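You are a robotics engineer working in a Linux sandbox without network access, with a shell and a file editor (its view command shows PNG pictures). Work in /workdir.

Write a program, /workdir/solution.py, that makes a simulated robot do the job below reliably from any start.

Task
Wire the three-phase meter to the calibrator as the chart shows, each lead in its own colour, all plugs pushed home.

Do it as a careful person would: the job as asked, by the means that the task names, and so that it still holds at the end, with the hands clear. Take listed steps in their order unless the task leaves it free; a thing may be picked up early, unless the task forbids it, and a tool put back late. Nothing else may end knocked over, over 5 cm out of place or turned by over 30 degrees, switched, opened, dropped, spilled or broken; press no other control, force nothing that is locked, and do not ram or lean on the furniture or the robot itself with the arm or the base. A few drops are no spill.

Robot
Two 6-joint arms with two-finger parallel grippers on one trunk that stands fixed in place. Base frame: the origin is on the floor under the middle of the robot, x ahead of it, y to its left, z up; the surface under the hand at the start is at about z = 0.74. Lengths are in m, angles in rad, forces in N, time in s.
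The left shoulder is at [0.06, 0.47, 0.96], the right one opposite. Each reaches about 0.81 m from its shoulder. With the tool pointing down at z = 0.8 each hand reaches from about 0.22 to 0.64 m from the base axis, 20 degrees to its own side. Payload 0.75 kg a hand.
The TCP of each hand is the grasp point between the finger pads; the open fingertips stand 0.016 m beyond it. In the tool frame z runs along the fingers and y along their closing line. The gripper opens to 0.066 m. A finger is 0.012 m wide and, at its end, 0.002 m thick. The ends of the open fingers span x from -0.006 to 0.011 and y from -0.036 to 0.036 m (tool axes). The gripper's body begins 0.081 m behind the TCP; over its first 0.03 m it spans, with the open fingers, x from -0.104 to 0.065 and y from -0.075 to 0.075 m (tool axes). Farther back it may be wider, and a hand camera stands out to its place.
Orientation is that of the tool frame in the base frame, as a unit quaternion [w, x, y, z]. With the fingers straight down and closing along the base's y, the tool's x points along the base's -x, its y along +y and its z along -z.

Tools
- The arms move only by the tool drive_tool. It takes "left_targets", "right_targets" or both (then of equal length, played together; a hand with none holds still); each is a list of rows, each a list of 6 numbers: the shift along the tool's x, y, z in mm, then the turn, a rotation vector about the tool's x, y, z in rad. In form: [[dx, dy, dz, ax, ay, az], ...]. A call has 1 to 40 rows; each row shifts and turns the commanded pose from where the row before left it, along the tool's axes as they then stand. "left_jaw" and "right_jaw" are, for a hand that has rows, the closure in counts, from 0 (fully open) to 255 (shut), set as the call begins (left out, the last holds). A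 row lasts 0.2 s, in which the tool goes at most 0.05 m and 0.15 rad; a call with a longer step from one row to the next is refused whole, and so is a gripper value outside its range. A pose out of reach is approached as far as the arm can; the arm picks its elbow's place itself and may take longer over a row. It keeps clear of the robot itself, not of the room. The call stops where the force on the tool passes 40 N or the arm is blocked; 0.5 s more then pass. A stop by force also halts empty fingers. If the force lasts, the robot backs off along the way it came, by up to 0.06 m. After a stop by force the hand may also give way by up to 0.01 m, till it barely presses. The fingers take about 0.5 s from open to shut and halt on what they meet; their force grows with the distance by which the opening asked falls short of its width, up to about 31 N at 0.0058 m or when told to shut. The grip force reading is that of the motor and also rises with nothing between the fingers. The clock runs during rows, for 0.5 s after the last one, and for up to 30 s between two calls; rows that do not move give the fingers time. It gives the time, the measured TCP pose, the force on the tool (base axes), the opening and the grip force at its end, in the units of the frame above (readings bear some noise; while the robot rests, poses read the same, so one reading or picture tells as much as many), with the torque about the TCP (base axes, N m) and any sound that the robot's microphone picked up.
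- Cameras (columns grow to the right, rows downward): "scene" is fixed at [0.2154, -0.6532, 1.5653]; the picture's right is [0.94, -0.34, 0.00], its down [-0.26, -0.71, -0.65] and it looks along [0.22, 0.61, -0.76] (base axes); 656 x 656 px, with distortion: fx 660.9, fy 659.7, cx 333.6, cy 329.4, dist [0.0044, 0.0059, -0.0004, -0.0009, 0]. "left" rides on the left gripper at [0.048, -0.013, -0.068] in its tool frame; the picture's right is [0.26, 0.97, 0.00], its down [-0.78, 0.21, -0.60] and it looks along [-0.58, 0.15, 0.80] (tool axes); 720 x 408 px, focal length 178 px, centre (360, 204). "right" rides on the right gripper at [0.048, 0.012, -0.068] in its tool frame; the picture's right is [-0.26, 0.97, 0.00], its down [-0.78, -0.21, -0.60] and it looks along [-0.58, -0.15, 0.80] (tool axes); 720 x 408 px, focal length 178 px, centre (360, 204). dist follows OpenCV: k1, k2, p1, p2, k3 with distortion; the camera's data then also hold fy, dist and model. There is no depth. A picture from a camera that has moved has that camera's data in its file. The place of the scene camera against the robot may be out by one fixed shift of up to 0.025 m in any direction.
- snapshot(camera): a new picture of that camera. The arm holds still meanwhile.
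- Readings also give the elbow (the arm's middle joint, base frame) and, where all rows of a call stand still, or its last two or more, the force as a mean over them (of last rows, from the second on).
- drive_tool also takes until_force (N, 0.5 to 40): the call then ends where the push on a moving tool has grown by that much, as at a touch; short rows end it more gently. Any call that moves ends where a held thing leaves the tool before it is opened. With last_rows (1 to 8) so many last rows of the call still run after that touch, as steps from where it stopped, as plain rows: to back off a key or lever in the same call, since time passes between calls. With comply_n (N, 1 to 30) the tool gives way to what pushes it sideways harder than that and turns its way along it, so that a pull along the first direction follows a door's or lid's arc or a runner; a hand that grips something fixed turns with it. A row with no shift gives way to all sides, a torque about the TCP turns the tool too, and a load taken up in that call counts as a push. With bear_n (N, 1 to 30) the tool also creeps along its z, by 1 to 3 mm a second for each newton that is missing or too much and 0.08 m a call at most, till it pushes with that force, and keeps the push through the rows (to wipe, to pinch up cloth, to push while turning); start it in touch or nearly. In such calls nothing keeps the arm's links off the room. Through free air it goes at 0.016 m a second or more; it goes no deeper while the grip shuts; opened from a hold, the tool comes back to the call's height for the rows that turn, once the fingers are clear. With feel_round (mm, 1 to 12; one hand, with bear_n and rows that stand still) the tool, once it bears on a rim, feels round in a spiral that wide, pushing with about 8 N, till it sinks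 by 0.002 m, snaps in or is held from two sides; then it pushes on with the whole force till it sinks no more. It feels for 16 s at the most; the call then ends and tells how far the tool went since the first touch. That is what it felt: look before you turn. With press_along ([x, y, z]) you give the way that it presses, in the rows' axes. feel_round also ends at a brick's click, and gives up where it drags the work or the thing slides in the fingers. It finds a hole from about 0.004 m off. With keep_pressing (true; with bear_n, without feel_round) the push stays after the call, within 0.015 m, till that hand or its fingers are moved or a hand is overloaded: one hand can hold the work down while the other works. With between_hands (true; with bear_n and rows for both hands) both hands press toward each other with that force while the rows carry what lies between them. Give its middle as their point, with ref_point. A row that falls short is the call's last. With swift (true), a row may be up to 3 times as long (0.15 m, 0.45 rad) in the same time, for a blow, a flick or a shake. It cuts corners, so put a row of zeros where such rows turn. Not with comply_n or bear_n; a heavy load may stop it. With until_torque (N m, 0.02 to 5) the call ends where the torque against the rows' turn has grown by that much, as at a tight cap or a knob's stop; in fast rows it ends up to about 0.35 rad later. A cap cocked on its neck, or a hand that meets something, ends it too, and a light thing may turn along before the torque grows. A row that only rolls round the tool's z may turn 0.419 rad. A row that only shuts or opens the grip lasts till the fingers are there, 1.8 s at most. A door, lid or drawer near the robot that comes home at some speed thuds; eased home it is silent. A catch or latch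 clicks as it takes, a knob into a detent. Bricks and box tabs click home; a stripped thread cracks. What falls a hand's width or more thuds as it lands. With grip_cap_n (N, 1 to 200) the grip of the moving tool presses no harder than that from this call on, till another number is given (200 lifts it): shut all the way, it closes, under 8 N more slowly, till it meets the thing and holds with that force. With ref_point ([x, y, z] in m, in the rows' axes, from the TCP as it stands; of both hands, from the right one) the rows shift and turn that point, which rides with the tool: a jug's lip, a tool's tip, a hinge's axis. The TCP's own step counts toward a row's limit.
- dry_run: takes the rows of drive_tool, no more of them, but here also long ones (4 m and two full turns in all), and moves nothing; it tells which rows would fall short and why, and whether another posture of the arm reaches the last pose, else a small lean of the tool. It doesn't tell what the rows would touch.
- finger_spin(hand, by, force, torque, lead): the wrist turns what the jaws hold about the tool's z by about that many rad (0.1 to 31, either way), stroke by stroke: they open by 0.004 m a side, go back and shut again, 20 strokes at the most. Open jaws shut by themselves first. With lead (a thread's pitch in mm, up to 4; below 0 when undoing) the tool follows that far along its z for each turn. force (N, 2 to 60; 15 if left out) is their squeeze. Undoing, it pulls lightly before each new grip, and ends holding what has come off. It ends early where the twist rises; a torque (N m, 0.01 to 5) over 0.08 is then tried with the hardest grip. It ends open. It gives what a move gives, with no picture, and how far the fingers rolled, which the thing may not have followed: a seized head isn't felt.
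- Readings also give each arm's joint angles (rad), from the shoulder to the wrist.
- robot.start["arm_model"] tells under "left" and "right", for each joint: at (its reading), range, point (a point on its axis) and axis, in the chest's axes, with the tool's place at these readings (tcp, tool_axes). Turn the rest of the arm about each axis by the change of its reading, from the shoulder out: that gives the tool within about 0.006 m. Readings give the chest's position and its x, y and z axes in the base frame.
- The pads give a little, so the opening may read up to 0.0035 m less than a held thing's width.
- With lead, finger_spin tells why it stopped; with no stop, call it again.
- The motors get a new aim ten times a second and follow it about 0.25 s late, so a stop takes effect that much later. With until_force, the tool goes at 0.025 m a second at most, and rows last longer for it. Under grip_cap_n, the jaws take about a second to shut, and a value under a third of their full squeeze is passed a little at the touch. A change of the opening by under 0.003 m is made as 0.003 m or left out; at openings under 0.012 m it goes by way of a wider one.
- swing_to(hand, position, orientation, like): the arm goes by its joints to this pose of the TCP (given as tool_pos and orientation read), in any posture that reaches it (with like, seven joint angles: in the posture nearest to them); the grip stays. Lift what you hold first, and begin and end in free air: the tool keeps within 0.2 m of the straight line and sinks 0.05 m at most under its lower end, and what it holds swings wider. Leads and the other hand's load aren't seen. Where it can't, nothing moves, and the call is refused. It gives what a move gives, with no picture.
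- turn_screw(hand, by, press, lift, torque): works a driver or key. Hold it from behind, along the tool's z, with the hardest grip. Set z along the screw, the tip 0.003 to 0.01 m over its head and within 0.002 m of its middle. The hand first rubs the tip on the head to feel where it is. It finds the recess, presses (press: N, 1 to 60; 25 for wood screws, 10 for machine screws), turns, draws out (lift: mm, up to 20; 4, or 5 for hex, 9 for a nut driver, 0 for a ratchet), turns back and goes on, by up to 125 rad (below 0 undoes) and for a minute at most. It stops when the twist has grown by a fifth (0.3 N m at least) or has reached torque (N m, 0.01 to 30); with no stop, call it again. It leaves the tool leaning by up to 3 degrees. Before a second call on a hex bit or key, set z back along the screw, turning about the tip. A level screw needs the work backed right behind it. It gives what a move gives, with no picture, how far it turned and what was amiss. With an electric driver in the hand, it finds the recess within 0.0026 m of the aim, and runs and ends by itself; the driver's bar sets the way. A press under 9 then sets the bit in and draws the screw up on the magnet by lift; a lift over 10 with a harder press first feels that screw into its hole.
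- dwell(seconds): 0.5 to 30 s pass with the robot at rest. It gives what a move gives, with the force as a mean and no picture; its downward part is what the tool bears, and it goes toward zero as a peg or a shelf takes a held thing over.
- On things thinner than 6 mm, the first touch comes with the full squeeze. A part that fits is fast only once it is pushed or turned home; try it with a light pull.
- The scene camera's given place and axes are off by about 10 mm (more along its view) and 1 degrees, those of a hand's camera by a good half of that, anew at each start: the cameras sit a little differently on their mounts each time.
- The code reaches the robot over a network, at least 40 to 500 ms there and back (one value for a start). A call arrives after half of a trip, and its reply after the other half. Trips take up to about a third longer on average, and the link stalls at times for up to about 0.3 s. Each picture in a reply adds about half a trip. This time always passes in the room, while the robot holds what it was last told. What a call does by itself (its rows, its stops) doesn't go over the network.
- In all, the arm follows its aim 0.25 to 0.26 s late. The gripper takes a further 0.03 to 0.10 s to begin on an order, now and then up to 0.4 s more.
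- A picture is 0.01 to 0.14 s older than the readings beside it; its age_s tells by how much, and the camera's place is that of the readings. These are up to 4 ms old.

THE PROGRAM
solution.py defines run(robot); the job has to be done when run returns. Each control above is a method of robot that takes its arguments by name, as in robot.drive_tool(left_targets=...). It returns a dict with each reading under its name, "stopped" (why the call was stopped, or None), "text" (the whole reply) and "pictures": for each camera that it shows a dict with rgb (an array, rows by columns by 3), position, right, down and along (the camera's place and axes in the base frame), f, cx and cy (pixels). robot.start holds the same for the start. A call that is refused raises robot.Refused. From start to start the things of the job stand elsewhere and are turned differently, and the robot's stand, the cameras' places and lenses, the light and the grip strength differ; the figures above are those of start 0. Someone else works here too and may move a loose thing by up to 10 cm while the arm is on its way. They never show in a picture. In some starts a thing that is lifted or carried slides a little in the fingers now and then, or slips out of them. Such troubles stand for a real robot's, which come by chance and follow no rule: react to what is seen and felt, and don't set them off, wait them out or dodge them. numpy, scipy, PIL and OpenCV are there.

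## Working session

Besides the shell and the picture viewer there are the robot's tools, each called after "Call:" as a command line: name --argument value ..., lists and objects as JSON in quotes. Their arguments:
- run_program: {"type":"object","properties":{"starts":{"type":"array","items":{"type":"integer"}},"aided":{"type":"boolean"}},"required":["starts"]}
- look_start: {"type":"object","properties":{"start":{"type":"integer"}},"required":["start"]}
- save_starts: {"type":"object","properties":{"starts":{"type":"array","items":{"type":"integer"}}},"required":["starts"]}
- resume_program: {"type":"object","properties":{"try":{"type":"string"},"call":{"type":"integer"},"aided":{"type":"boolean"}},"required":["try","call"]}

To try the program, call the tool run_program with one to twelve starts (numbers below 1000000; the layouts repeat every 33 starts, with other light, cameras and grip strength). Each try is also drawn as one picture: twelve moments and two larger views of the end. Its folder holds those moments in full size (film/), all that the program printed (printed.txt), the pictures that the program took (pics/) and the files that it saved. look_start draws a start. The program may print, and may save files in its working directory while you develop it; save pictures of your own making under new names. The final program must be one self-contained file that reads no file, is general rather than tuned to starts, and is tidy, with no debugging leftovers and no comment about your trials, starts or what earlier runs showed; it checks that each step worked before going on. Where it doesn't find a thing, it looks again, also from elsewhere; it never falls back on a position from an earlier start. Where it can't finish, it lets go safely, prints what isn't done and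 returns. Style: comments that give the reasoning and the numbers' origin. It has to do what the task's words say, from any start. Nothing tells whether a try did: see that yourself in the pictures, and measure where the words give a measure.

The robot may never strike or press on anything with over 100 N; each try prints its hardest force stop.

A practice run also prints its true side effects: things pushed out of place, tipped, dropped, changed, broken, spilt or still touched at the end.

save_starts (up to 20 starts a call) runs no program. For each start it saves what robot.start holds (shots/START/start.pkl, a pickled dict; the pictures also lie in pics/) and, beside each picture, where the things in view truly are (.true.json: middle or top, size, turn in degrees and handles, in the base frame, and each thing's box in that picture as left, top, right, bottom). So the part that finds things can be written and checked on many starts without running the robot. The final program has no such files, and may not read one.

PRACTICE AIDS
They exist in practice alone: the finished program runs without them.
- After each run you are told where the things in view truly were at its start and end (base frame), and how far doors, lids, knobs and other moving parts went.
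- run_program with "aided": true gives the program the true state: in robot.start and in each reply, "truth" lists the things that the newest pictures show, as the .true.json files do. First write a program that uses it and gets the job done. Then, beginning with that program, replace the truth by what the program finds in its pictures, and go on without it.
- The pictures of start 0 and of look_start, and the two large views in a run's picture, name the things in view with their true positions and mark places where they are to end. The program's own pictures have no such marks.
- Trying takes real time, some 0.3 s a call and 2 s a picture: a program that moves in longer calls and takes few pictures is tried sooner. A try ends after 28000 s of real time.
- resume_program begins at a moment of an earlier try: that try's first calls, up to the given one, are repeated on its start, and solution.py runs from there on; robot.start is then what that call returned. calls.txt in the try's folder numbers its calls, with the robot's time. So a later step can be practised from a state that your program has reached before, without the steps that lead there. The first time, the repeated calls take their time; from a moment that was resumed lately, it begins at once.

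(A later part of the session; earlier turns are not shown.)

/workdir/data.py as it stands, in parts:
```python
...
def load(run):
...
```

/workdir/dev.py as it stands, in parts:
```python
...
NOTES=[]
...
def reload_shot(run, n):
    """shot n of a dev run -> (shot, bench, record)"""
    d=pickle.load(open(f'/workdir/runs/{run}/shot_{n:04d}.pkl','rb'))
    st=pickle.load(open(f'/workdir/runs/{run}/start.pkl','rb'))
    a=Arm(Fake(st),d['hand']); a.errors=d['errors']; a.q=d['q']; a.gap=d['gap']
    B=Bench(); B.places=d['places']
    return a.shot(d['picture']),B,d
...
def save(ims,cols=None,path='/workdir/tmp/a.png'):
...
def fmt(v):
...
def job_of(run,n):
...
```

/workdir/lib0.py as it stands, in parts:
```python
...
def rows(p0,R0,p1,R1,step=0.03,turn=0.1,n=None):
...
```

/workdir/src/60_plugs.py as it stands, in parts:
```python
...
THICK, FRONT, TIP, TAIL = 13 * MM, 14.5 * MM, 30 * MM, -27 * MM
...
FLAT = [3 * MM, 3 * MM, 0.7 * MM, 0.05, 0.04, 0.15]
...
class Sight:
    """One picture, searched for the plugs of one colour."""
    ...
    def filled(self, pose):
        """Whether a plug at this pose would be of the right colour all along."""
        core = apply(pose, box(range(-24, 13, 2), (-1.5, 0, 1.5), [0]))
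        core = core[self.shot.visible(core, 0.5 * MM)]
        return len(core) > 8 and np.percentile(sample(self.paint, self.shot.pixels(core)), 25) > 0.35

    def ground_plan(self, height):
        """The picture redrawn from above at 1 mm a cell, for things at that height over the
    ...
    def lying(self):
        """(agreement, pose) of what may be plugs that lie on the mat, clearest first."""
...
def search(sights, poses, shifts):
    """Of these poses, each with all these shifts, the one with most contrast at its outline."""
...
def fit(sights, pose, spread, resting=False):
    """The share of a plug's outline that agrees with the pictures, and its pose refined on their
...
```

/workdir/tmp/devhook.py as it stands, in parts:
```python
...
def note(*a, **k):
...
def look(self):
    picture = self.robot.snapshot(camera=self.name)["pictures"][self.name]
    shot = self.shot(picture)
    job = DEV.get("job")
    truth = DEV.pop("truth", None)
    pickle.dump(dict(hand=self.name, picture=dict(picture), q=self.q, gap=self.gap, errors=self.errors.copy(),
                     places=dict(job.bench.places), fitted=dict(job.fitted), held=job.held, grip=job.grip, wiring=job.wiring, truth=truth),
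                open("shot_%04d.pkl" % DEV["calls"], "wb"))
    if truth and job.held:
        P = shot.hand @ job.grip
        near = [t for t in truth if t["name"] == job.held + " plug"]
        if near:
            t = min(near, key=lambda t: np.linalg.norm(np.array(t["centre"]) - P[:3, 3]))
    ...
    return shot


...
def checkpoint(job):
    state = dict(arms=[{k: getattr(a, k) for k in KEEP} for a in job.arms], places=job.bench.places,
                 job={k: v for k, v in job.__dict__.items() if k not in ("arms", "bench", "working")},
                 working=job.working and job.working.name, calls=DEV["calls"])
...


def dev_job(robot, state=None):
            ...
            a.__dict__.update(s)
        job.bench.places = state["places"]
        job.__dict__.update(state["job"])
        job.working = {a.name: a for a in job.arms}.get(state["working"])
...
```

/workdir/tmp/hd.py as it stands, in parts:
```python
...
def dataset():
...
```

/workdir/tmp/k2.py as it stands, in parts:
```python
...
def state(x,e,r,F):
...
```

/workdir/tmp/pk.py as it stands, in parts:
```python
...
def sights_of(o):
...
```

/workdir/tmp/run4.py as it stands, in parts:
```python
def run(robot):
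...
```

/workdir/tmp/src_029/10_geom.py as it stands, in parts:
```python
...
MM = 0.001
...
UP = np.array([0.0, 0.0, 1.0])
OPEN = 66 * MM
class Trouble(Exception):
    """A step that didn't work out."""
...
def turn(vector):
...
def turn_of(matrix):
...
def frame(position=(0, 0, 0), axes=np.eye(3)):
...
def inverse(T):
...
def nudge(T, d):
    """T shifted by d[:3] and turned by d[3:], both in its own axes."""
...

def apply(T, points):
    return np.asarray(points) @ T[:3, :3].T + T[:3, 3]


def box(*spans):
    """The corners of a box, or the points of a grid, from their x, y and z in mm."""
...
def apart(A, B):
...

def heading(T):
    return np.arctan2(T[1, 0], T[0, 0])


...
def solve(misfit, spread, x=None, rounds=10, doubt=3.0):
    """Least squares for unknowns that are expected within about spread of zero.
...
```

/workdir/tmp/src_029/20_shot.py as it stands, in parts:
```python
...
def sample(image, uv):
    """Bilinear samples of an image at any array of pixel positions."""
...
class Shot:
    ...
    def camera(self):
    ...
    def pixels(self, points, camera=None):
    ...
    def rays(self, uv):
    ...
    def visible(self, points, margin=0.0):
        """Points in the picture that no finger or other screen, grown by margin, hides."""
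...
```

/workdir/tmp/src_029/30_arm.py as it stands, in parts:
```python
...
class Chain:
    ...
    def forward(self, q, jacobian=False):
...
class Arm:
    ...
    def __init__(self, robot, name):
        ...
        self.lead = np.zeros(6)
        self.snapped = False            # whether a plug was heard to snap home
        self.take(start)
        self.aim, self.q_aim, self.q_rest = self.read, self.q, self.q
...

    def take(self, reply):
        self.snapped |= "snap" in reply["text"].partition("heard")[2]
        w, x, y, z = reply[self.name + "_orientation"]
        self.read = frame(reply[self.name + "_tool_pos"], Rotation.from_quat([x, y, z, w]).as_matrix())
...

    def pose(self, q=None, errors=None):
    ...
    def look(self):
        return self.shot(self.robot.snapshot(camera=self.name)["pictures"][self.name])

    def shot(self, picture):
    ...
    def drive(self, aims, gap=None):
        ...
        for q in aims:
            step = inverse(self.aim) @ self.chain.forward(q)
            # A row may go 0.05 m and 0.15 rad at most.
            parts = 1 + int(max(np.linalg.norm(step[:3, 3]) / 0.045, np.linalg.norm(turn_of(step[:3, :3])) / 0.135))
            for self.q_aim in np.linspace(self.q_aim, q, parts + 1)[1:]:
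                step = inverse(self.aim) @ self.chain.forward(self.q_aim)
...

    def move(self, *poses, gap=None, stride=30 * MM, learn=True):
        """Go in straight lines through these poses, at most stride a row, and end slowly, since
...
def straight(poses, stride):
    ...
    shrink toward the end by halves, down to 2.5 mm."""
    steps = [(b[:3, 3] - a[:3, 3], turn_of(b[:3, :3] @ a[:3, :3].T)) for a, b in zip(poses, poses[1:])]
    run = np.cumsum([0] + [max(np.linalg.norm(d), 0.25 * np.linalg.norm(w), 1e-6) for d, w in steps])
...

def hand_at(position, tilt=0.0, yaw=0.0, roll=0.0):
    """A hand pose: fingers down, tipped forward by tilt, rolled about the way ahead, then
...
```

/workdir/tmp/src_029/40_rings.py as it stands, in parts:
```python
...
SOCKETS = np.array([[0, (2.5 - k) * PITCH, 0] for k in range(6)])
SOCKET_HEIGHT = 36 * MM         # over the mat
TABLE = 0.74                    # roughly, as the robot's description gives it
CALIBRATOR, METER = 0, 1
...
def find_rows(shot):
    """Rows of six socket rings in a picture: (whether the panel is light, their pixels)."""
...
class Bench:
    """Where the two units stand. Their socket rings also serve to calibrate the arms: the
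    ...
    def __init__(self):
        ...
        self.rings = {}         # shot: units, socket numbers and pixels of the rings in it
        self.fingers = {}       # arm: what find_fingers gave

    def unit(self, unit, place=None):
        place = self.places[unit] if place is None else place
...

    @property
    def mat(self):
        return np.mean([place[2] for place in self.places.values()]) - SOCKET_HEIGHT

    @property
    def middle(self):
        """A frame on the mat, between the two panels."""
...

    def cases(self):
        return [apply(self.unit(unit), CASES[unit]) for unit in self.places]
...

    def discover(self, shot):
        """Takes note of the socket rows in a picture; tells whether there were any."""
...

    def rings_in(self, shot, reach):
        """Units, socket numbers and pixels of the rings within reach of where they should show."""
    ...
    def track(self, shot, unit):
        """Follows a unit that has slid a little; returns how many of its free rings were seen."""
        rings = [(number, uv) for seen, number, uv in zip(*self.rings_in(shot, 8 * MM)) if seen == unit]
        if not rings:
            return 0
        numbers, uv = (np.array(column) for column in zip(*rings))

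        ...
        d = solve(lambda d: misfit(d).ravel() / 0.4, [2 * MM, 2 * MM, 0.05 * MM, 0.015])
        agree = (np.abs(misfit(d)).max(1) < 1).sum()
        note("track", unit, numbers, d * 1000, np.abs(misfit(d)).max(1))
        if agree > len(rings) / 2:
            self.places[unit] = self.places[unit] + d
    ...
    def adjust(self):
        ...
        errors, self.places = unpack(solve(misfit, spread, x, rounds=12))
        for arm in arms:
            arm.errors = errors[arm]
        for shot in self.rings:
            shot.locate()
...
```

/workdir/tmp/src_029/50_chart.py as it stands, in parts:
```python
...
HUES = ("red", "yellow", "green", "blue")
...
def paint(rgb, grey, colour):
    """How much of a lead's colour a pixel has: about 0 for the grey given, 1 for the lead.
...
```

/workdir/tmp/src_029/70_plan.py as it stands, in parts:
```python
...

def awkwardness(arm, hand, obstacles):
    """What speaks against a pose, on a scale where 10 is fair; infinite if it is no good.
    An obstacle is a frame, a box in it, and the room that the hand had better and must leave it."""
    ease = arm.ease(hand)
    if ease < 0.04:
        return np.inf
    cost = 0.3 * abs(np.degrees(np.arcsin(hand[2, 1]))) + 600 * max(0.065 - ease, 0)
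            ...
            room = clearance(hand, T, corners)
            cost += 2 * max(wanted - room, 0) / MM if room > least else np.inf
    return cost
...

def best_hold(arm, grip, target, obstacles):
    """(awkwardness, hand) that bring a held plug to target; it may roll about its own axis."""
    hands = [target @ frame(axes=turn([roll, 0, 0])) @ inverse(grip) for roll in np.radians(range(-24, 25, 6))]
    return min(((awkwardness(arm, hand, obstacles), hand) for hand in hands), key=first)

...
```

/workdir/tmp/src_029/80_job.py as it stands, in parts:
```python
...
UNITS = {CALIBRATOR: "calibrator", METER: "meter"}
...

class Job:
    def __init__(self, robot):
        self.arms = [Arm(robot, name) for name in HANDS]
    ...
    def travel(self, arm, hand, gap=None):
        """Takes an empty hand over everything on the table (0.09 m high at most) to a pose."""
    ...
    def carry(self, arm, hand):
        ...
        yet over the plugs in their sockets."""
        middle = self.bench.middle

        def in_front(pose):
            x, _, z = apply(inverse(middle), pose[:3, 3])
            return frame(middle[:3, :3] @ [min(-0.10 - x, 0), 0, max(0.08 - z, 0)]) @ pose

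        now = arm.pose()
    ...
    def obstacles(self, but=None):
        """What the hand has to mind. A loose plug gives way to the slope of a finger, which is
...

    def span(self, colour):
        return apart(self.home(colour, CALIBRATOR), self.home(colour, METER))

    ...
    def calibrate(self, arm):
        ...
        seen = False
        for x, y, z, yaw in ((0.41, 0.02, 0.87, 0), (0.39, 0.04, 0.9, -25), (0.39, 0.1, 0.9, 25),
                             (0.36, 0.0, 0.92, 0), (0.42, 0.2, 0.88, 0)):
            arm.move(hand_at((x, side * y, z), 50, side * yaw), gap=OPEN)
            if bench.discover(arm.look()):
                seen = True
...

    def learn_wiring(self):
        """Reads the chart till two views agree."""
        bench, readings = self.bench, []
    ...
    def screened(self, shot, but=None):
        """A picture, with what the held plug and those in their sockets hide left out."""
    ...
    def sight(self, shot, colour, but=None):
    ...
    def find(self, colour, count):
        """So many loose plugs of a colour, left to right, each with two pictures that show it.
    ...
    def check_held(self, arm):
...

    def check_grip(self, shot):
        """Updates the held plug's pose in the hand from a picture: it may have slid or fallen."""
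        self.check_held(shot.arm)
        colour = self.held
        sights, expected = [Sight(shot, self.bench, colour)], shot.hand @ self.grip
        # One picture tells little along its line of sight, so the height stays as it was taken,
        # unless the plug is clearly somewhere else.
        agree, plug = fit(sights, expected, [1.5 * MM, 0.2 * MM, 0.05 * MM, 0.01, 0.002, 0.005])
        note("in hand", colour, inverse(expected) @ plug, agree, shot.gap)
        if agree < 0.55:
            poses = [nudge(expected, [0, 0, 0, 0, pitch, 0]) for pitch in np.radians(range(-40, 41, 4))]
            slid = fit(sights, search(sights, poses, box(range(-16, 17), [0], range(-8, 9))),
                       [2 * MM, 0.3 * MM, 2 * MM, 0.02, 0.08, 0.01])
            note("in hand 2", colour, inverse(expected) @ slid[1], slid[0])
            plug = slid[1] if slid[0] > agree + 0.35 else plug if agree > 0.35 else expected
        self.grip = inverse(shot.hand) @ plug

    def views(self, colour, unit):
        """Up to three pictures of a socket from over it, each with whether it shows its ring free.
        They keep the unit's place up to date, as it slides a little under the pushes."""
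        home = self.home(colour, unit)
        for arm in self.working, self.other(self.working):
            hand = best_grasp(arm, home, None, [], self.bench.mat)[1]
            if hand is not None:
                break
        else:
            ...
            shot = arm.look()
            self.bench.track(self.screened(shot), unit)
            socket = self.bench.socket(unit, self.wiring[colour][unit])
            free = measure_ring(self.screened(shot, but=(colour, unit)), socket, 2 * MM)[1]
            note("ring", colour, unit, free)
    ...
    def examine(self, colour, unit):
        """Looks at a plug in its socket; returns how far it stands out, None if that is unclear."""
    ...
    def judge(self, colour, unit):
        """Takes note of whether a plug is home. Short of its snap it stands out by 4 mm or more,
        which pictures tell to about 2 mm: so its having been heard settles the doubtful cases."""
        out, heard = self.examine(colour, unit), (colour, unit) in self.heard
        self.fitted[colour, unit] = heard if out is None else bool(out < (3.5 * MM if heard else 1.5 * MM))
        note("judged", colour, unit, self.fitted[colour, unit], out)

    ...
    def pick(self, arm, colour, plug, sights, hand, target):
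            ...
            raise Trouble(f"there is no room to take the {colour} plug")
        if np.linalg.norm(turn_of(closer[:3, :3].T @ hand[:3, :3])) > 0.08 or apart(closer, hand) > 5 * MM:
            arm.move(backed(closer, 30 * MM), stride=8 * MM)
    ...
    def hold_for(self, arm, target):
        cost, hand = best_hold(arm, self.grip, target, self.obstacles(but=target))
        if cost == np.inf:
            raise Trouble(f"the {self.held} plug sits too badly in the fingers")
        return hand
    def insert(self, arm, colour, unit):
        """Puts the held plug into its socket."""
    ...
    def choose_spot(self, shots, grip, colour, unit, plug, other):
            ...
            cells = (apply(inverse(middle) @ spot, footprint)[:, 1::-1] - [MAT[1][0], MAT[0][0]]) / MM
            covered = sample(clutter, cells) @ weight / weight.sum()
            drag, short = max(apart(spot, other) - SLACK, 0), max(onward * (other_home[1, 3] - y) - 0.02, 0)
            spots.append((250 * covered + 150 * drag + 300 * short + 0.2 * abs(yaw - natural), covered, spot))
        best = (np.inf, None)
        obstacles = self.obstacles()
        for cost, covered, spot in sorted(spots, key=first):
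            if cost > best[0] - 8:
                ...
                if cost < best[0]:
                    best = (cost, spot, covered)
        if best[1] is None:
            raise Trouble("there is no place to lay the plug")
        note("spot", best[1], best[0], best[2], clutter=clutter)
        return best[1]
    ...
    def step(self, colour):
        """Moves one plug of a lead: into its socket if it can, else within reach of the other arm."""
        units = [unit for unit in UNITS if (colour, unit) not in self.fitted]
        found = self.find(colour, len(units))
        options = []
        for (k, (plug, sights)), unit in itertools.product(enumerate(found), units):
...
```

```bash
cd /workdir; python - <<'E'
p='src/80_job.py'; s=open(p).read()
a=s.index("    def check_grip(self"); b=s.index("    def views(self")
s=s[:a]+'''    def check_grip(self, shot):
        """Updates the held plug's pose in the hand from a picture: it may have slid, tipped or fallen."""
        self.check_held(shot.arm)
        sights, expected = [Sight(shot, self.bench, self.held)], shot.hand @ self.grip

        def seek(most, step, shifts, spread):
            poses = [nudge(expected, [0, 0, 0, 0, pitch, 0]) for pitch in np.radians(range(-most, most + 1, step))]
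            return fit(sights, search(sights, poses, shifts), spread)

        # One picture tells the height badly and the slope to 2 degrees, no better than they are
        # known from the mat. So a new slope counts as far as it suits the picture better.
        level, plug = fit(sights, expected, [1.5 * MM, 0.2 * MM, 0.05 * MM, 0.01, 0.002, 0.005])
        agree, tipped = seek(16, 2, box(np.arange(-5, 5.1, 0.5), [0], [0]),
                             [1.5 * MM, 0.2 * MM, 0.3 * MM, 0.01, 0.05, 0.005])
        plug = between(plug, tipped, np.clip((agree - level + 0.05) / 0.3, 0, 1))
        note("in hand", self.held, inverse(expected) @ plug, level, agree, shot.gap)
        agree = max(agree, level)
        if agree < 0.6:     # it may be somewhere else altogether
            clearer, slid = seek(40, 4, box(range(-16, 17), [0], range(-8, 9)),
                                 [2 * MM, 0.3 * MM, 2 * MM, 0.02, 0.08, 0.01])
            note("in hand 2", self.held, inverse(expected) @ slid, clearer)
            plug = slid if clearer > agree + 0.3 else plug if agree > 0.35 else expected
        self.grip = inverse(shot.hand) @ plug

'''+s[b:]
open(p,'w').write(s)
p='src/10_geom.py'; s=open(p).read()
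s=s.replace('''def apply(T, points):''','''def between(A, B, share):
    """The pose that lies this share of the way from A to B."""
    return frame(A[:3, 3] + share * (B - A)[:3, 3], turn(share * turn_of(B[:3, :3] @ A[:3, :3].T)) @ A[:3, :3])


def apply(T, points):''')
open(p,'w').write(s)
p='src/30_arm.py'; s=open(p).read()
a=s.index("    steps = [(b[:3, 3]"); b=s.index("def hand_at")
s=s[:a]+'''    run = np.cumsum([0] + [max(apart(A, B), 0.25 * askew(A, B), 1e-6) for A, B in zip(poses, poses[1:])])
    left, row = [0.0], 2.5 * MM
    while left[-1] + row < run[-1]:
        left.append(left[-1] + row)
        row = min(2 * row, stride)
    for s in run[-1] - np.array(left[::-1]):
        k = min(np.searchsorted(run, s), len(poses) - 1) - 1
        yield between(poses[k], poses[k + 1], (s - run[k]) / (run[k + 1] - run[k]))


'''+s[b:]
s=s.replace('''            step = inverse(self.aim) @ self.chain.forward(q)
            # A row may go 0.05 m and 0.15 rad at most.
            parts = 1 + int(max(np.linalg.norm(step[:3, 3]) / 0.045, np.linalg.norm(turn_of(step[:3, :3])) / 0.135))
''','''            goal = self.chain.forward(q)
            # A row may go 0.05 m and 0.15 rad at most.
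            parts = 1 + int(max(apart(self.aim, goal) / 0.045, askew(self.aim, goal) / 0.135))
''')
open(p,'w').write(s)
p='src/10_geom.py'; s=open(p).read()
s=s.replace('''def heading(T):''','''def askew(A, B):
    return np.linalg.norm(turn_of(A[:3, :3].T @ B[:3, :3]))


def heading(T):''')
open(p,'w').write(s)
p='src/80_job.py'; s=open(p).read()
s=s.replace("if np.linalg.norm(turn_of(closer[:3, :3].T @ hand[:3, :3])) > 0.08 or","if askew(closer, hand) > 0.08 or")
open(p,'w').write(s)
E
cd tmp; cat > hd4.py <<'E'
from hd import *
D=dataset(); R=[]
for o in D:
    if o['flip']: continue
    s,J,d=job_of(o['run'],o['n']); B=J.bench; E=s.hand@d['grip']; NOTES.clear()
    try: J.check_grip(s)
    except Trouble as t: print(t); continue
    N=s.hand@J.grip; dz=B.mat+SOCKET_HEIGHT-0.7837; pitch=np.radians(o['up'])+np.arcsin(E[2,0])
    tz=apply(E,[1.5*MM,0,0])[2]+o['off'][2]*MM+28.5*MM*np.sin(pitch)+dz
    e=[1000*(tz-apply(T,[TIP,0,0])[2]) for T in (E,N)]
    if len(NOTES)>1 or abs(e[1])>3.2: print(o['run'],o['n'],o['colour'],'yaw %.0f up %.0f'%(o['yaw'],o['up']),np.round(e,1),[[fmt(v) for v in n[2:]] for n in NOTES])
    if abs(o['yaw'])<3 and E[2,3]>B.mat+.03: R.append(e)
def st(v): return 'mean %.2f sd %.2f p90 %.2f max %.1f'%(v.mean(),v.std(),np.percentile(np.abs(v),90),np.abs(v).max())
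R=np.array(R); print(st(R[:,0]),st(R[:,1]))
E
python hd4.py
```

```text
026_start3 126 green yaw 0 up 0 [1.9 2.1] [['<1.3 -0.1 -0.0 yaw 0 up -0>', '0.58', '0.60', '0.01'], ['<2.0 -0.2 -0.9 yaw 1 up -0>', '0.70']]
028_start11 507 black yaw -0 up 2 [4.3 4.1] [['<3.5 -0.1 0.0 yaw 0 up 0>', '0.93', '0.91', '0.01']]
028_start12 106 yellow yaw 0 up 14 [ 2.6 -1.8] [['<-1.7 0.6 -0.2 yaw -1 up 1>', '0.53', '0.53', '0.01'], ['<3.5 -0.6 -6.1 yaw 0 up 20>', '0.95']]
030_start15 659 black yaw 0 up 13 [5.7 3.4] [['<-0.1 -0.0 -0.0 yaw -0 up 4>', '0.59', '0.75', '0.01']]
030_start15 695 black yaw -2 up 24 [10.7  7.2] [['<1.2 -0.2 0.3 yaw 0 up 7>', '0.67', '0.75', '0.01']]
030_start15 697 black yaw 38 up 23 [10.8 10.8] [['<-0.5 -0.3 0.0 yaw 0 up -0>', '0.56', '0.54', '0.01'], ['<-2.3 -0.1 2.0 yaw 0 up 2>', '0.62']]
mean 1.01 sd 1.68 p90 2.77 max 10.7 mean 0.65 sd 1.16 p90 2.03 max 7.2
```

```bash
cd /workdir; grep -h TEXT runs/02[6789]*/note.txt runs/03*/note.txt | cut -d' ' -f4- | sed 's/[0-9.]\+/N/g' | sort | uniq -c | sort -rn | cut -c1-260 | head -20; grep -h -B3 -A8 "left the tool" runs/029_start10/note.txt runs/029_start467/note.txt | cut -c1-200
```

```text
    314 ['heard: snap']
      2 ['stopped in row N (left hand): the held thing left the tool; the commanded pose is now the measured one']
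      1 ['heard: thud']
281 619s cost 0
285 627s down [ 0.08 -0.73  0.14] [-4.4  2.9  2.2] tilt/roll [-22.   0.]
286 629s shut 0.0119 <1.0 0.0 12.9 | -0.0 -158.5 -0.0>
288 634s TEXT ['stopped in row 10 (left hand): the held thing left the tool; the commanded pose is now the measured one']
288 634s TROUBLE the left arm was stopped: stopped in row 10 (left hand): the held thing left the tool; the commanded pose is now the measured one
292 643s checkpoint
294 647s see red 0.9355 <355.3 -13.7 750.1 | 4.0 -1.3 -73.3>
296 649s locate 0.9497 <356.2 -14.3 749.4 | 1.0 -4.1 -74.2> 0.9099 <356.7 -14.6 748.4 | 20.0 -24.1 -71.9>
298 653s see red 0.9608 <470.7 216.5 750.4 | 3.8 1.0 29.4>
300 656s locate 0.944 <470.0 215.7 752.2 | 3.6 2.6 28.9> 0.9335 <469.7 215.5 753.2 | 53.8 16.7 24.1>
300 656s found red <470.0 215.7 752.2 | 3.6 2.6 28.9> <356.2 -14.3 749.4 | 1.0 -4.1 -74.2>
300 656s step red 0 <470.0 215.7 752.2 | 3.6 2.6 28.9> [0.18, 16.24, 8.17, 0.4] left True
302 661s track 0 [0 5] [ 0.21 -0.15 -0.    0.21] [0.01 0.  ]
--
130 286s cost 3.6
134 293s down [-0.92 -0.07  0.45] [ 0.3 -1.4  1.2] tilt/roll [-21.5 -12. ]
135 295s shut 0.0122 <1.5 0.0 14.5 | -0.0 -156.8 -0.0>
137 299s TEXT ['stopped in row 6 (left hand): the held thing left the tool; the commanded pose is now the measured one']
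137 299s TROUBLE the left arm was stopped: stopped in row 6 (left hand): the held thing left the tool; the commanded pose is now the measured one
141 308s checkpoint
143 312s see yellow 0.9531 <398.4 37.9 756.1 | -4.8 -1.1 53.2>
145 314s locate 0.963 <398.3 38.0 755.8 | -5.6 -3.7 53.9> 0.9762 <398.2 37.9 756.7 | 52.8 24.2 51.2>
145 314s found yellow <398.3 38.0 755.8 | -5.6 -3.7 53.9>
145 314s step yellow 0 <398.3 38.0 755.8 | -5.6 -3.7 53.9> [0.27] left True
147 319s track 0 [0 1 2 5] [ 0.08 -0.11  0.   -1.18] [0.04 0.03 0.04 0.07]
147 319s ring yellow 0 0.8399
150 325s locate 0.9367 <398.3 38.1 755.9 | -5.5 -3.3 54.1> 0.941 <398.3 38.1 755.9 | -7.7 -4.3 54.0>
```

```bash
cd /workdir; grep -l thud runs/0*/note.txt; grep -h -B6 -A3 "thud" runs/02[6789]*/note.txt runs/03*/note.txt | cut -c1-200; grep -c "pop" runs/0*/note.txt | grep -v ":0"; grep -h "pop" runs/0*/note.txt | head -3
```

```text
runs/027_start4/note.txt
476 974s down [ 1.72  0.48 -0.31] [-2.8 -2.4  0.8] tilt/roll [-30.   0.]
477 976s shut 0.0119 <-0.1 0.0 14.8 | -0.0 -148.9 -0.0>
480 985s   truth held [ 4.38  2.73 -1.42] -46 91 believed [-45.21   0.36]
480 985s in hand black <1.6 0.0 -0.0 | 0.0 0.0 -0.2> 1 0.0119
482 989s laid black <355.2 120.0 755.9 | -0.0 -0.1 45.1> [0.3 0.6 1. ]
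485 995s checkpoint
486 1000s TEXT ['heard: thud']
488 1004s see black 0.4884 <379.4 -29.0 754.4 | 0.2 -0.3 50.4>
490 1008s locate 0.3914 <379.5 -28.3 754.8 | 1.8 0.6 50.4> 0.4189 <375.5 -27.1 759.3 | 37.6 4.9 66.0>
490 1008s see black 0.4545 <381.3 10.9 754.6 | 0.2 0.6 -151.7>
runs/022_start0/note.txt:2
runs/023_start0/note.txt:2
runs/024_start0/note.txt:2
runs/025_start0/note.txt:4
108 189s TEXT ['heard: pop']
119 205s TEXT ['heard: pop']
196 354s TEXT ['heard: pop']
```

```bash
cd /workdir; sed -n '/^485 /,/^525 /p' runs/027_start4/note.txt | grep -vE " (see|locate) " | cut -c1-170 | head -30; ls runs/027_start4/shot_04[6-9]*; cat v.py; python v.py 027_start4:480 027_start4:488 027_start4:490 027_start4:492
```

```text
485 995s checkpoint
486 1000s TEXT ['heard: thud']
518 1071s found black <349.1 108.9 754.7 | -3.8 3.8 104.6>
518 1071s step black 0 <349.1 108.9 754.7 | -3.8 3.8 104.6> [0.11] left True
521 1080s close black <348.8 108.7 754.9 | -4.4 6.1 104.5> <-0.1 0.3 0.1 | 1.2 1.6 -0.0> 0.9773
521 1080s cost 0
525 1087s down [ 0.46 -0.8  -1.32] [ 1.4 -3.5 -1.4] tilt/roll [-22.   0.]
runs/027_start4/shot_0461.pkl
runs/027_start4/shot_0463.pkl
runs/027_start4/shot_0465.pkl
runs/027_start4/shot_0467.pkl
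runs/027_start4/shot_0469.pkl
runs/027_start4/shot_0472.pkl
runs/027_start4/shot_0480.pkl
runs/027_start4/shot_0488.pkl
runs/027_start4/shot_0490.pkl
runs/027_start4/shot_0492.pkl
runs/027_start4/shot_0494.pkl
runs/027_start4/shot_0496.pkl
runs/027_start4/shot_0498.pkl
import sys
from dev import *
# usage: v.py run:n run:n ...   -> upright pictures
ims=[]
for a in sys.argv[1:]:
    run,n=a.split(':'); ns=shots_of(run); n=min(ns,key=lambda k:abs(k-int(n)))
    s,B,d=reload_shot(run,n); im=s.rgb[::-1,::-1].astype(np.uint8).copy()
    cv2.putText(im,f"{run[-7:]}:{n}",(5,15),0,0.5,(255,0,255),1); ims.append(im)
save(ims,2)
```

View /workdir/tmp/a.png

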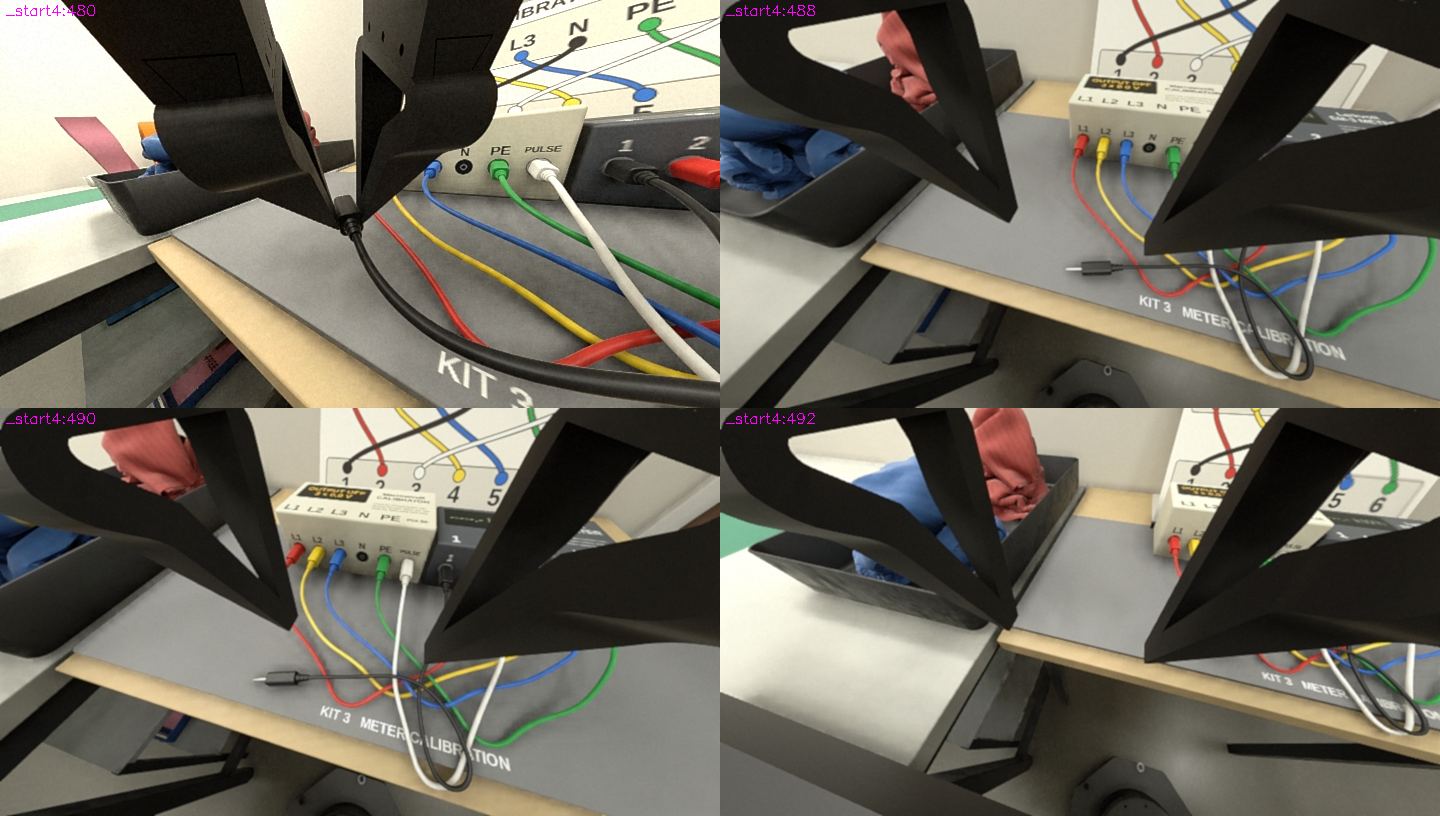

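```bash
cd /workdir; diff <(cat tmp/src_027/60*) <(cat tmp/src_029/60*) | head -40; grep -n "let_go(arm" tmp/src_027/80* tmp/src_028/80*; python - <<'E'
from dev import *
for n in (488,490):
    s,J,d=job_of('027_start4',n); print(n,[(round(a,2),fmt(T)) for a,T in J.sight(s,'black').lying()])
E
```

```text
111c111
<         for _ in range(10):
---
>         for _ in range(40):         # shadows may well outdo a black plug here
tmp/src_027/80_job.py:383:        self.let_go(arm)
tmp/src_027/80_job.py:405:            self.let_go(arm)
tmp/src_027/80_job.py:417:        self.let_go(arm)
tmp/src_027/80_job.py:519:        self.let_go(arm)
tmp/src_028/80_job.py:407:        self.let_go(arm)
tmp/src_028/80_job.py:422:            self.let_go(arm)
tmp/src_028/80_job.py:434:        self.let_go(arm, OPEN)      # its lead may twist it so that it would jam between the fingers
488 [(np.float64(0.9), '<349.0 109.4 754.4 yaw 106 up 1>'), (np.float64(0.49), '<379.4 -29.0 754.4 yaw 50 up 0>'), (np.float64(0.47), '<255.8 243.1 754.2 yaw -179 up -1>'), (np.float64(0.45), '<381.3 10.9 754.6 yaw -152 up -0>'), (np.float64(0.45), '<357.5 89.4 754.4 yaw -59 up 0>'), (np.float64(0.45), '<346.2 -24.1 754.5 yaw -154 up 0>'), (np.float64(0.42), '<279.7 323.5 754.8 yaw 15 up -0>'), (np.float64(0.42), '<350.0 -49.2 754.6 yaw -160 up -1>'), (np.float64(0.42), '<370.2 50.2 754.4 yaw -67 up -0>'), (np.float64(0.41), '<500.5 125.8 754.2 yaw 2 up -0>'), (np.float64(0.41), '<511.6 149.3 754.4 yaw 20 up -1>')]
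490 [(np.float64(0.58), '<530.7 -24.6 754.7 yaw 178 up -1>'), (np.float64(0.56), '<511.5 97.2 754.3 yaw 96 up -0>'), (np.float64(0.54), '<377.5 -19.5 754.4 yaw 120 up 1>'), (np.float64(0.5), '<345.7 -23.0 754.7 yaw -153 up -1>'), (np.float64(0.5), '<530.0 168.8 754.5 yaw -172 up -0>'), (np.float64(0.5), '<512.6 24.3 754.3 yaw 151 up -1>'), (np.float64(0.47), '<510.9 57.5 754.3 yaw -103 up -0>'), (np.float64(0.47), '<515.7 130.2 754.6 yaw -157 up 0>'), (np.float64(0.46), '<503.3 13.4 754.4 yaw 11 up -1>'), (np.float64(0.45), '<362.1 -66.0 754.1 yaw 136 up 4>'), (np.float64(0.45), '<394.7 -79.4 754.5 yaw 130 up 1>'), (np.float64(0.44), '<500.9 30.3 754.4 yaw -1 up -1>'), (np.float64(0.44), '<515.1 -24.0 754.6 yaw -177 up -0>'), (np.float64(0.41), '<265.0 122.4 754.8 yaw 121 up 1>'), (np.float64(0.4), '<384.9 -64.8 754.6 yaw 133 up -0>')]
```

```bash
cd /workdir; python - <<'E'
from dev import *
s,J,d=job_of('027_start4',490); S_=J.sight(s,'black')
places,uv,seen=S_.ground_plan(THICK/2); plan=sample(S_.paint,uv)
small,large=(cv2.morphologyEx(plan,cv2.MORPH_OPEN,cv2.getStructuringElement(cv2.MORPH_ELLIPSE,(k,k))) for k in (9,35))
blobs=cv2.GaussianBlur((small-large)*seen*(small>0.35),(0,0),5)
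i,j=np.unravel_index(np.argmin(np.linalg.norm(places[...,:2]-[.349,.109],axis=-1)),blobs.shape)
print(S_.grey,plan[i,j],small[i,j],large[i,j],blobs[i-5:i+5,j-5:j+5].max(),seen[i,j])
P=frame((.349,.109,J.bench.mat+THICK/2),turn(np.radians(105)*UP)); a,P=fit([S_],search([S_],[P],box(range(-4,5),range(-4,5),[0])),FLAT); print(a,S_.filled(P))
g=lambda a:np.repeat((a.clip(0,1)*255).astype(np.uint8)[::-1,::-1,None],3,2)
save([sample(s.rgb,uv).astype(np.uint8)[::-1,::-1],g(plan*seen/2),g(blobs)],1)
E
```

```text
[138. 138. 131.] 0.2815034 0.2671883 -0.08324801 0.3146895 True
0.967741935483871 False
```

View /workdir/tmp/a.png

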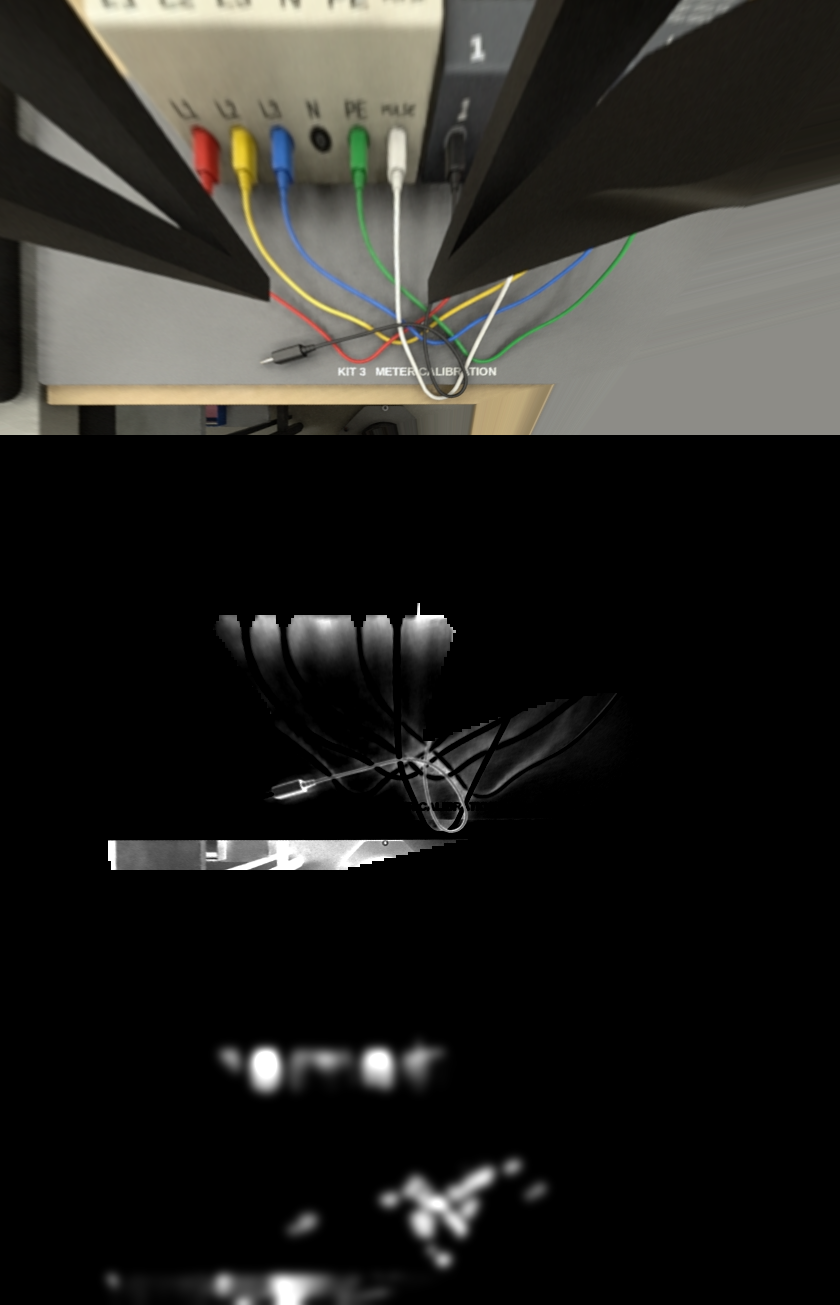

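```bash
cd /workdir; python - <<'E'
def edit(p,*pairs):
    s=open(p).read()
    for a,b in pairs:
        assert s.count(a)==1,(p,a,s.count(a)); s=s.replace(a,b)
    open(p,'w').write(s)
edit('src/60_plugs.py',('''        return len(core) > 8 and np.percentile(sample(self.paint, self.shot.pixels(core)), 25) > 0.35
''','''        if len(core) < 9:
            return False
        rgb = sample(self.shot.rgb, self.shot.pixels(core))
        least = np.percentile(paint(rgb, self.grey, self.colour), 25)
        if self.colour == "black":      # a glint turns it grey, and other colours are dark in the shade
            return least > 0.15 and all(np.median(paint(rgb, self.grey, hue)) < 0.5 for hue in HUES)
        return least > 0.35
'''))
edit('src/30_arm.py',('''        self.snapped = False            # whether a plug was heard to snap home
''','''        self.snapped = False            # whether a plug was heard to snap home,
        self.popped = False             # or to pop out again
'''),('''    def take(self, reply):
        self.snapped |= "snap" in reply["text"].partition("heard")[2]
''','''    def listen(self, reply):
        sounds = reply["text"].partition("heard")[2]
        self.snapped |= "snap" in sounds
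        self.popped |= "pop" in sounds

    def take(self, reply):
        self.listen(reply)
'''),('''        return self.shot(self.robot.snapshot(camera=self.name)["pictures"][self.name])
''','''        reply = self.robot.snapshot(camera=self.name)
        self.listen(reply)
        return self.shot(reply["pictures"][self.name])
'''))
edit('src/70_plan.py',('''def awkwardness(arm, hand, obstacles):
    """What speaks against a pose, on a scale where 10 is fair; infinite if it is no good.
    An obstacle is a frame, a box in it, and the room that the hand had better and must leave it."""
    ease = arm.ease(hand)
    if ease < 0.04:
''','''def awkwardness(arm, hand, obstacles, spare=True):
    """What speaks against a pose, on a scale where 10 is fair; infinite if it is no good.
    An obstacle is a frame, a box in it, and the room that the hand had better and must leave it.
    A plan keeps a little to spare, as the grip turns out a millimetre or two different."""
    ease = arm.ease(hand)
    if ease < (0.04 if spare else 0.03):
'''),("if room > least else np.inf","if room > least - (0 if spare else 1.5 * MM) else np.inf"),
("def best_hold(arm, grip, target, obstacles):","def best_hold(arm, grip, target, obstacles, spare=True):"),
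("min(((awkwardness(arm, hand, obstacles), hand) for hand in hands), key=first)","min(((awkwardness(arm, hand, obstacles, spare), hand) for hand in hands), key=first)"))
edit('src/80_job.py',("self.obstacles(but=target))\n        if cost == np.inf:\n            raise Trouble(f\"the {self.held}","self.obstacles(but=target), spare=False)\n        if cost == np.inf:\n            raise Trouble(f\"the {self.held}"),
('''        which pictures tell to about 2 mm: so its having been heard settles the doubtful cases."""
        out, heard = self.examine(colour, unit), (colour, unit) in self.heard
        self.fitted[colour, unit] = heard if out is None else bool(out < (3.5 * MM if heard else 1.5 * MM))
''','''        which pictures tell to about 2 mm: so what has been heard settles the doubtful cases."""
        out, heard = self.examine(colour, unit), (colour, unit) in self.heard
        limit = 1.5 * MM if not heard else 3 * MM if any(arm.popped for arm in self.arms) else 5 * MM
        self.fitted[colour, unit] = heard if out is None else bool(out < limit)
'''),
('''            covered = sample(clutter, cells) @ weight / weight.sum()
''','''            covered = sample(clutter, cells) @ weight / weight.sum()
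'''),
("0.2 * abs(yaw - natural), covered, spot))","0.2 * abs(yaw - natural), spot))"),("for cost, covered, spot in sorted","for cost, spot in sorted"),("best = (cost, spot, covered)","best = (cost, spot)"),
("note(\"spot\", best[1], best[0], best[2], clutter=clutter)","note(\"spot\", best[1], best[0])"))
E
python - <<'E'
import sys; sys.path.insert(0,'/workdir/tmp'); sys.path.insert(0,'/workdir')
from pk import *
# hue of black plugs, blackness of the others, in the pictures before each pick
D=pickle.load(open('/workdir/tmp/pk.pkl','rb')); R={}
for o in D:
    for S_ in sights_of(o):
        core=apply(o['old'],box(range(-24,13,2),(-1.5,0,1.5),[0])); core=core[S_.shot.visible(core,.5*MM)]
        if len(core)<9: continue
        rgb=sample(S_.shot.rgb,S_.shot.pixels(core))
        R.setdefault(o['colour'],[]).append((np.percentile(paint(rgb,S_.grey,o['colour']),25),np.percentile(paint(rgb,S_.grey,'black'),25),np.percentile(paint(rgb,S_.grey,'white'),25),max(np.median(paint(rgb,S_.grey,h)) for h in HUES)))
for c,v in R.items(): print(c,len(v),'own/black/white/hue min',np.min(v,0).round(2),'max',np.max(v,0).round(2))
E
```

```text
yellow 96 own/black/white/hue min [ 0.6  -0.5  -1.    0.62] max [ 1.01 -0.45 -0.15  1.03]
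green 108 own/black/white/hue min [ 0.79 -0.5  -1.    0.82] max [ 0.95  0.29 -0.8   0.96]
red 93 own/black/white/hue min [ 0.72 -0.5  -1.    0.75] max [ 0.96 -0.23 -0.71  0.98]
blue 108 own/black/white/hue min [ 0.73 -0.5  -1.    0.76] max [ 1.01 -0.27 -0.63  1.02]
black 96 own/black/white/hue min [ 0.3  0.3 -1.   0. ] max [ 1.78  1.78 -0.84  0.1 ]
```

```bash
cd /workdir; cat > tmp/ed.py <<'E'
def edit(p,*pairs):
    p='/workdir/'+p; s=open(p).read()
    for a,b in pairs:
        assert s.count(a)==1,(p,a,s.count(a)); s=s.replace(a,b)
    open(p,'w').write(s)
def span(p,a,b,new):
    p='/workdir/'+p; s=open(p).read(); assert s.count(a)==1,(a,s.count(a)); i=s.index(a); j=s.index(b,i+1) if b else len(s)
    open(p,'w').write(s[:i]+new+s[j:])
E
cd tmp; python - <<'E'
from ed import *
span('src/40_rings.py','''    @property
    def mat(self):''','''    def cases(self):''','''    @property
    def mat(self):
        return self.middle[2, 3]

''')
edit('src/40_rings.py',('''        self.fingers = {}       # arm: what find_fingers gave
''','''        self.fingers = {}       # arm: what find_fingers gave
        self.middle = None      # a frame on the mat, between the two panels as they first stood
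'''),('''        for arm in arms:
            arm.errors = errors[arm]
''','''        self.middle = self.unit(None, np.mean(list(self.places.values()), 0) - [0, 0, SOCKET_HEIGHT, 0])
        for arm in arms:
            arm.errors = errors[arm]
'''))
span('src/40_rings.py','    def discover(self','    def rings_in(','''    def rows_in(self, shot):
        """For each unit that shows all six rings in a picture, its place and their pixels."""
        found = {}
        for light, uv in find_rows(shot):
            guess = np.r_[shot.camera[:3, 3] + 0.2 * shot.rays(uv.mean(0)), 0]

            def misfit(d):
                return (shot.pixels(apply(self.unit(None, guess + d), SOCKETS)) - uv).ravel()

            d = solve(misfit, [0.2, 0.2, 0.2, 0.3], doubt=30)
            # The chart's dots form rows too, but higher up and about twice as far apart.
            if abs(guess[2] + d[2] - TABLE - SOCKET_HEIGHT) < 45 * MM and np.abs(misfit(d)).max() < 5:
                found.setdefault(CALIBRATOR if light else METER, (guess + d, uv))
        return found

    def discover(self, shot):
        """Takes note of the socket rows in a picture; tells whether there were any."""
        found = self.rows_in(shot)
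        for unit, (place, _) in found.items():
            self.places.setdefault(unit, place)
        if found:
            self.rings[shot] = (np.repeat(list(found), 6), np.tile(range(6), len(found)),
                                np.vstack([uv for _, uv in found.values()]))
        return bool(found)

''')
edit('src/40_rings.py',('''returns how many of its free rings were seen."""''','''tells whether any of its free rings was seen."""'''),
('''        if not rings:
            return 0
''','''        if not rings:
            return False
'''),('''        agree = (np.abs(misfit(d)).max(1) < 1).sum()
''','''        agree = (np.abs(misfit(d)).max(1) < 1).mean() > 0.5
'''),("if agree > len(rings) / 2:","if agree:"))
edit('src/80_job.py',('''        middle = self.bench.middle

        def in_front(pose):
            x, _, z = apply(inverse(middle), pose[:3, 3])
            return frame(middle[:3, :3] @ [min(-0.10 - x, 0), 0, max(0.08 - z, 0)]) @ pose
''','''        x, z = min(place[0] for place in self.bench.places.values()) - 0.10, self.bench.mat + 0.08

        def in_front(pose):
            return frame((min(x - pose[0, 3], 0), 0, max(z - pose[2, 3], 0))) @ pose
'''),('''        for x, y, z, yaw in ((0.41, 0.02, 0.87, 0), (0.39, 0.04, 0.9, -25), (0.39, 0.1, 0.9, 25),
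                             (0.36, 0.0, 0.92, 0), (0.42, 0.2, 0.88, 0)):
            arm.move(hand_at((x, side * y, z), 50, side * yaw), gap=OPEN)
''','''        for hand in lookouts(arm):
            arm.move(hand, gap=OPEN)
'''),('''class Job:
''','''def lookouts(arm):
    """Poses from which a hand's camera faces the middle of the table, past the fingers."""
    return [hand_at((x, arm.side * y, z), 50, arm.side * yaw) for x, y, z, yaw in (
        (0.41, 0.02, 0.87, 0), (0.39, 0.04, 0.9, -25), (0.39, 0.1, 0.9, 25), (0.36, 0, 0.92, 0), (0.42, 0.2, 0.88, 0))]


class Job:
'''),('''    def span(self, colour):
''','''    def bare(self, unit):
        return all(unit != taken for _, taken in self.fitted)

    def span(self, colour):
'''),('''    def learn_wiring(self):
''','''    def refind(self, unit):
        """Looks for a unit anew: while no lead holds it, someone may move it."""
        bench = self.bench
        for arm in sorted(self.arms, key=lambda arm: -arm.side * bench.places[unit][1]):
            for hand in lookouts(arm):
                self.travel(arm, hand, OPEN)
                shot = arm.look()
                if unit in (rows := bench.rows_in(shot)):
                    shift = (rows[unit][0] - bench.places[unit]) * [1, 1, 0, 1]
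                    note("refind", unit, shift * 1000)
                    if np.abs(shift / [5 * MM, 5 * MM, 1, 0.05]).max() > 1:    # more than one picture errs
                        bench.places[unit] = bench.places[unit] + shift
                        bench.track(shot, unit)
                    return
        print(f"the {UNITS[unit]} doesn't show all its sockets")

    def learn_wiring(self):
'''),('''            self.bench.track(self.screened(shot), unit)
            home = self.home(colour, unit)
''','''            if not self.bench.track(self.screened(shot), unit) and self.bare(unit):
                raise Trouble(f"the {UNITS[unit]} isn't where it was seen")
            home = self.home(colour, unit)
'''),('''        found = self.find(colour, len(units))
''','''        for unit in filter(self.bare, units):
            self.refind(unit)
        found = self.find(colour, len(units))
'''))
edit('dev.py',("B=Bench(); B.places=d['places']","B=Bench(); B.places=d['places']; B.middle=d.get('middle')\n    if B.middle is None and B.places: B.middle=B.unit(None,np.mean(list(B.places.values()),0)-[0,0,SOCKET_HEIGHT,0])"))
edit('tmp/devhook.py',("places=dict(job.bench.places), fitted","places=dict(job.bench.places), middle=job.bench.middle, fitted"),
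("places=job.bench.places,\n","places=job.bench.places, middle=job.bench.middle,\n"),('''job.bench.places = state["places"]
''','''job.bench.places, job.bench.middle = state["places"], state["middle"]
'''),('''    picture = self.robot.snapshot(camera=self.name)["pictures"][self.name]
''','''    reply = self.robot.snapshot(camera=self.name)
    self.listen(reply)
    picture = reply["pictures"][self.name]
'''))
E
cd ..; python --version; python - <<'E'
# does the look before each insertion into a still bare unit always find rings?
import glob
for d in sorted(glob.glob('/workdir/runs/02[789]_*')+glob.glob('/workdir/runs/030_*')):
    L=[l for l in open(d+'/note.txt')]; out=[]; g=0
    for i,l in enumerate(L):
        if ' glide ' in l and g<2:
            g+=1; t=[x for x in L[i-4:i] if ' track ' in x]
            out.append(' '.join(t[-1].split()[3:]) if t else 'NONE')
    print(d[14:],out)
E
```

```text
Python 3.13.15
027_start2 ['NONE', '1 [0] [ 0.12 -0.07 0. -0.53] [0.01]']
027_start4 ['1 [0] [-0.41 0. -0. 1.86] [0.03]', '0 [5] [ 0. 0.76 -0. 0.02] [0.03]']
027_start7 ['NONE', '0 [4 5] [ 0.19 -0.33 0. 0.59] [0.03 0.05]']
027_start9 ['NONE', '0 [1] [ 0.48 0.2 0. -1.3 ] [0.04]']
028_start11 ['NONE', 'NONE']
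028_start12 ['1 [0] [-0.11 -0.25 -0. 0.51] [0.02]', 'NONE']
028_start6 ['0 [1] [-0.71 -0.11 -0. 1.91] [0.04]', 'NONE']
028_start8 ['NONE', '0 [5] [ 0.11 -0.17 0. 0.5 ] [0.01]']
029_start10 ['NONE', 'NONE']
029_start1005 ['NONE', '1 [0] [ 0.49 0.55 0. -2.25] [0.06]']
029_start108 ['NONE', 'NONE']
029_start14 ['NONE', '0 [4 5] [ 0.15 -0.11 0. 0.01] [0.02 0.03]']
029_start15 ['0 [1] [-0.02 0.25 -0. 0.06] [0.01]', 'NONE']
029_start2022 ['1 [0] [-0.44 -0.84 -0. 1.97] [0.06]', '0 [5] [ 0.11 -0.22 0. 0.5 ] [0.02]']
029_start215 ['NONE', '1 [0] [-0.04 -0.42 -0. 0.18] [0.02]']
029_start331 ['NONE', '0 [4 5] [ 0.46 -0.34 0. -0.55] [0.07 0.09]']
029_start34 ['NONE', 'NONE']
029_start38 ['NONE', '0 [3 4 5] [ 0.14 0.01 -0. 1.03] [0.09 0.05 0.05]']
029_start467 ['1 [0 1] [-0.09 0.24 0. -0.96] [0.07 0.07]', '0 [1 5] [ 0.01 -0.01 0. 0.05] [0.1 0.1]']
029_start73 ['0 [5] [0.16 0.14 0. 0.74] [0.01]', 'NONE']
030_start10 ['NONE', 'NONE']
030_start15 ['0 [1] [ 0.23 0.05 0. -0.64] [0.02]', '0 [1] [-0.7 -0.09 -0. 1.89] [0.05]']
030_start331 ['NONE', '0 [4 5] [ 0.55 -0.15 0. 1.34] [0.07 0.08]']
030_start467 ['1 [0 1] [-0.17 -0.07 -0. -0.06] [0.01 0.04]', '0 [1 5] [-0.03 0.17 0. 0.46] [0.12 0.13]']
```

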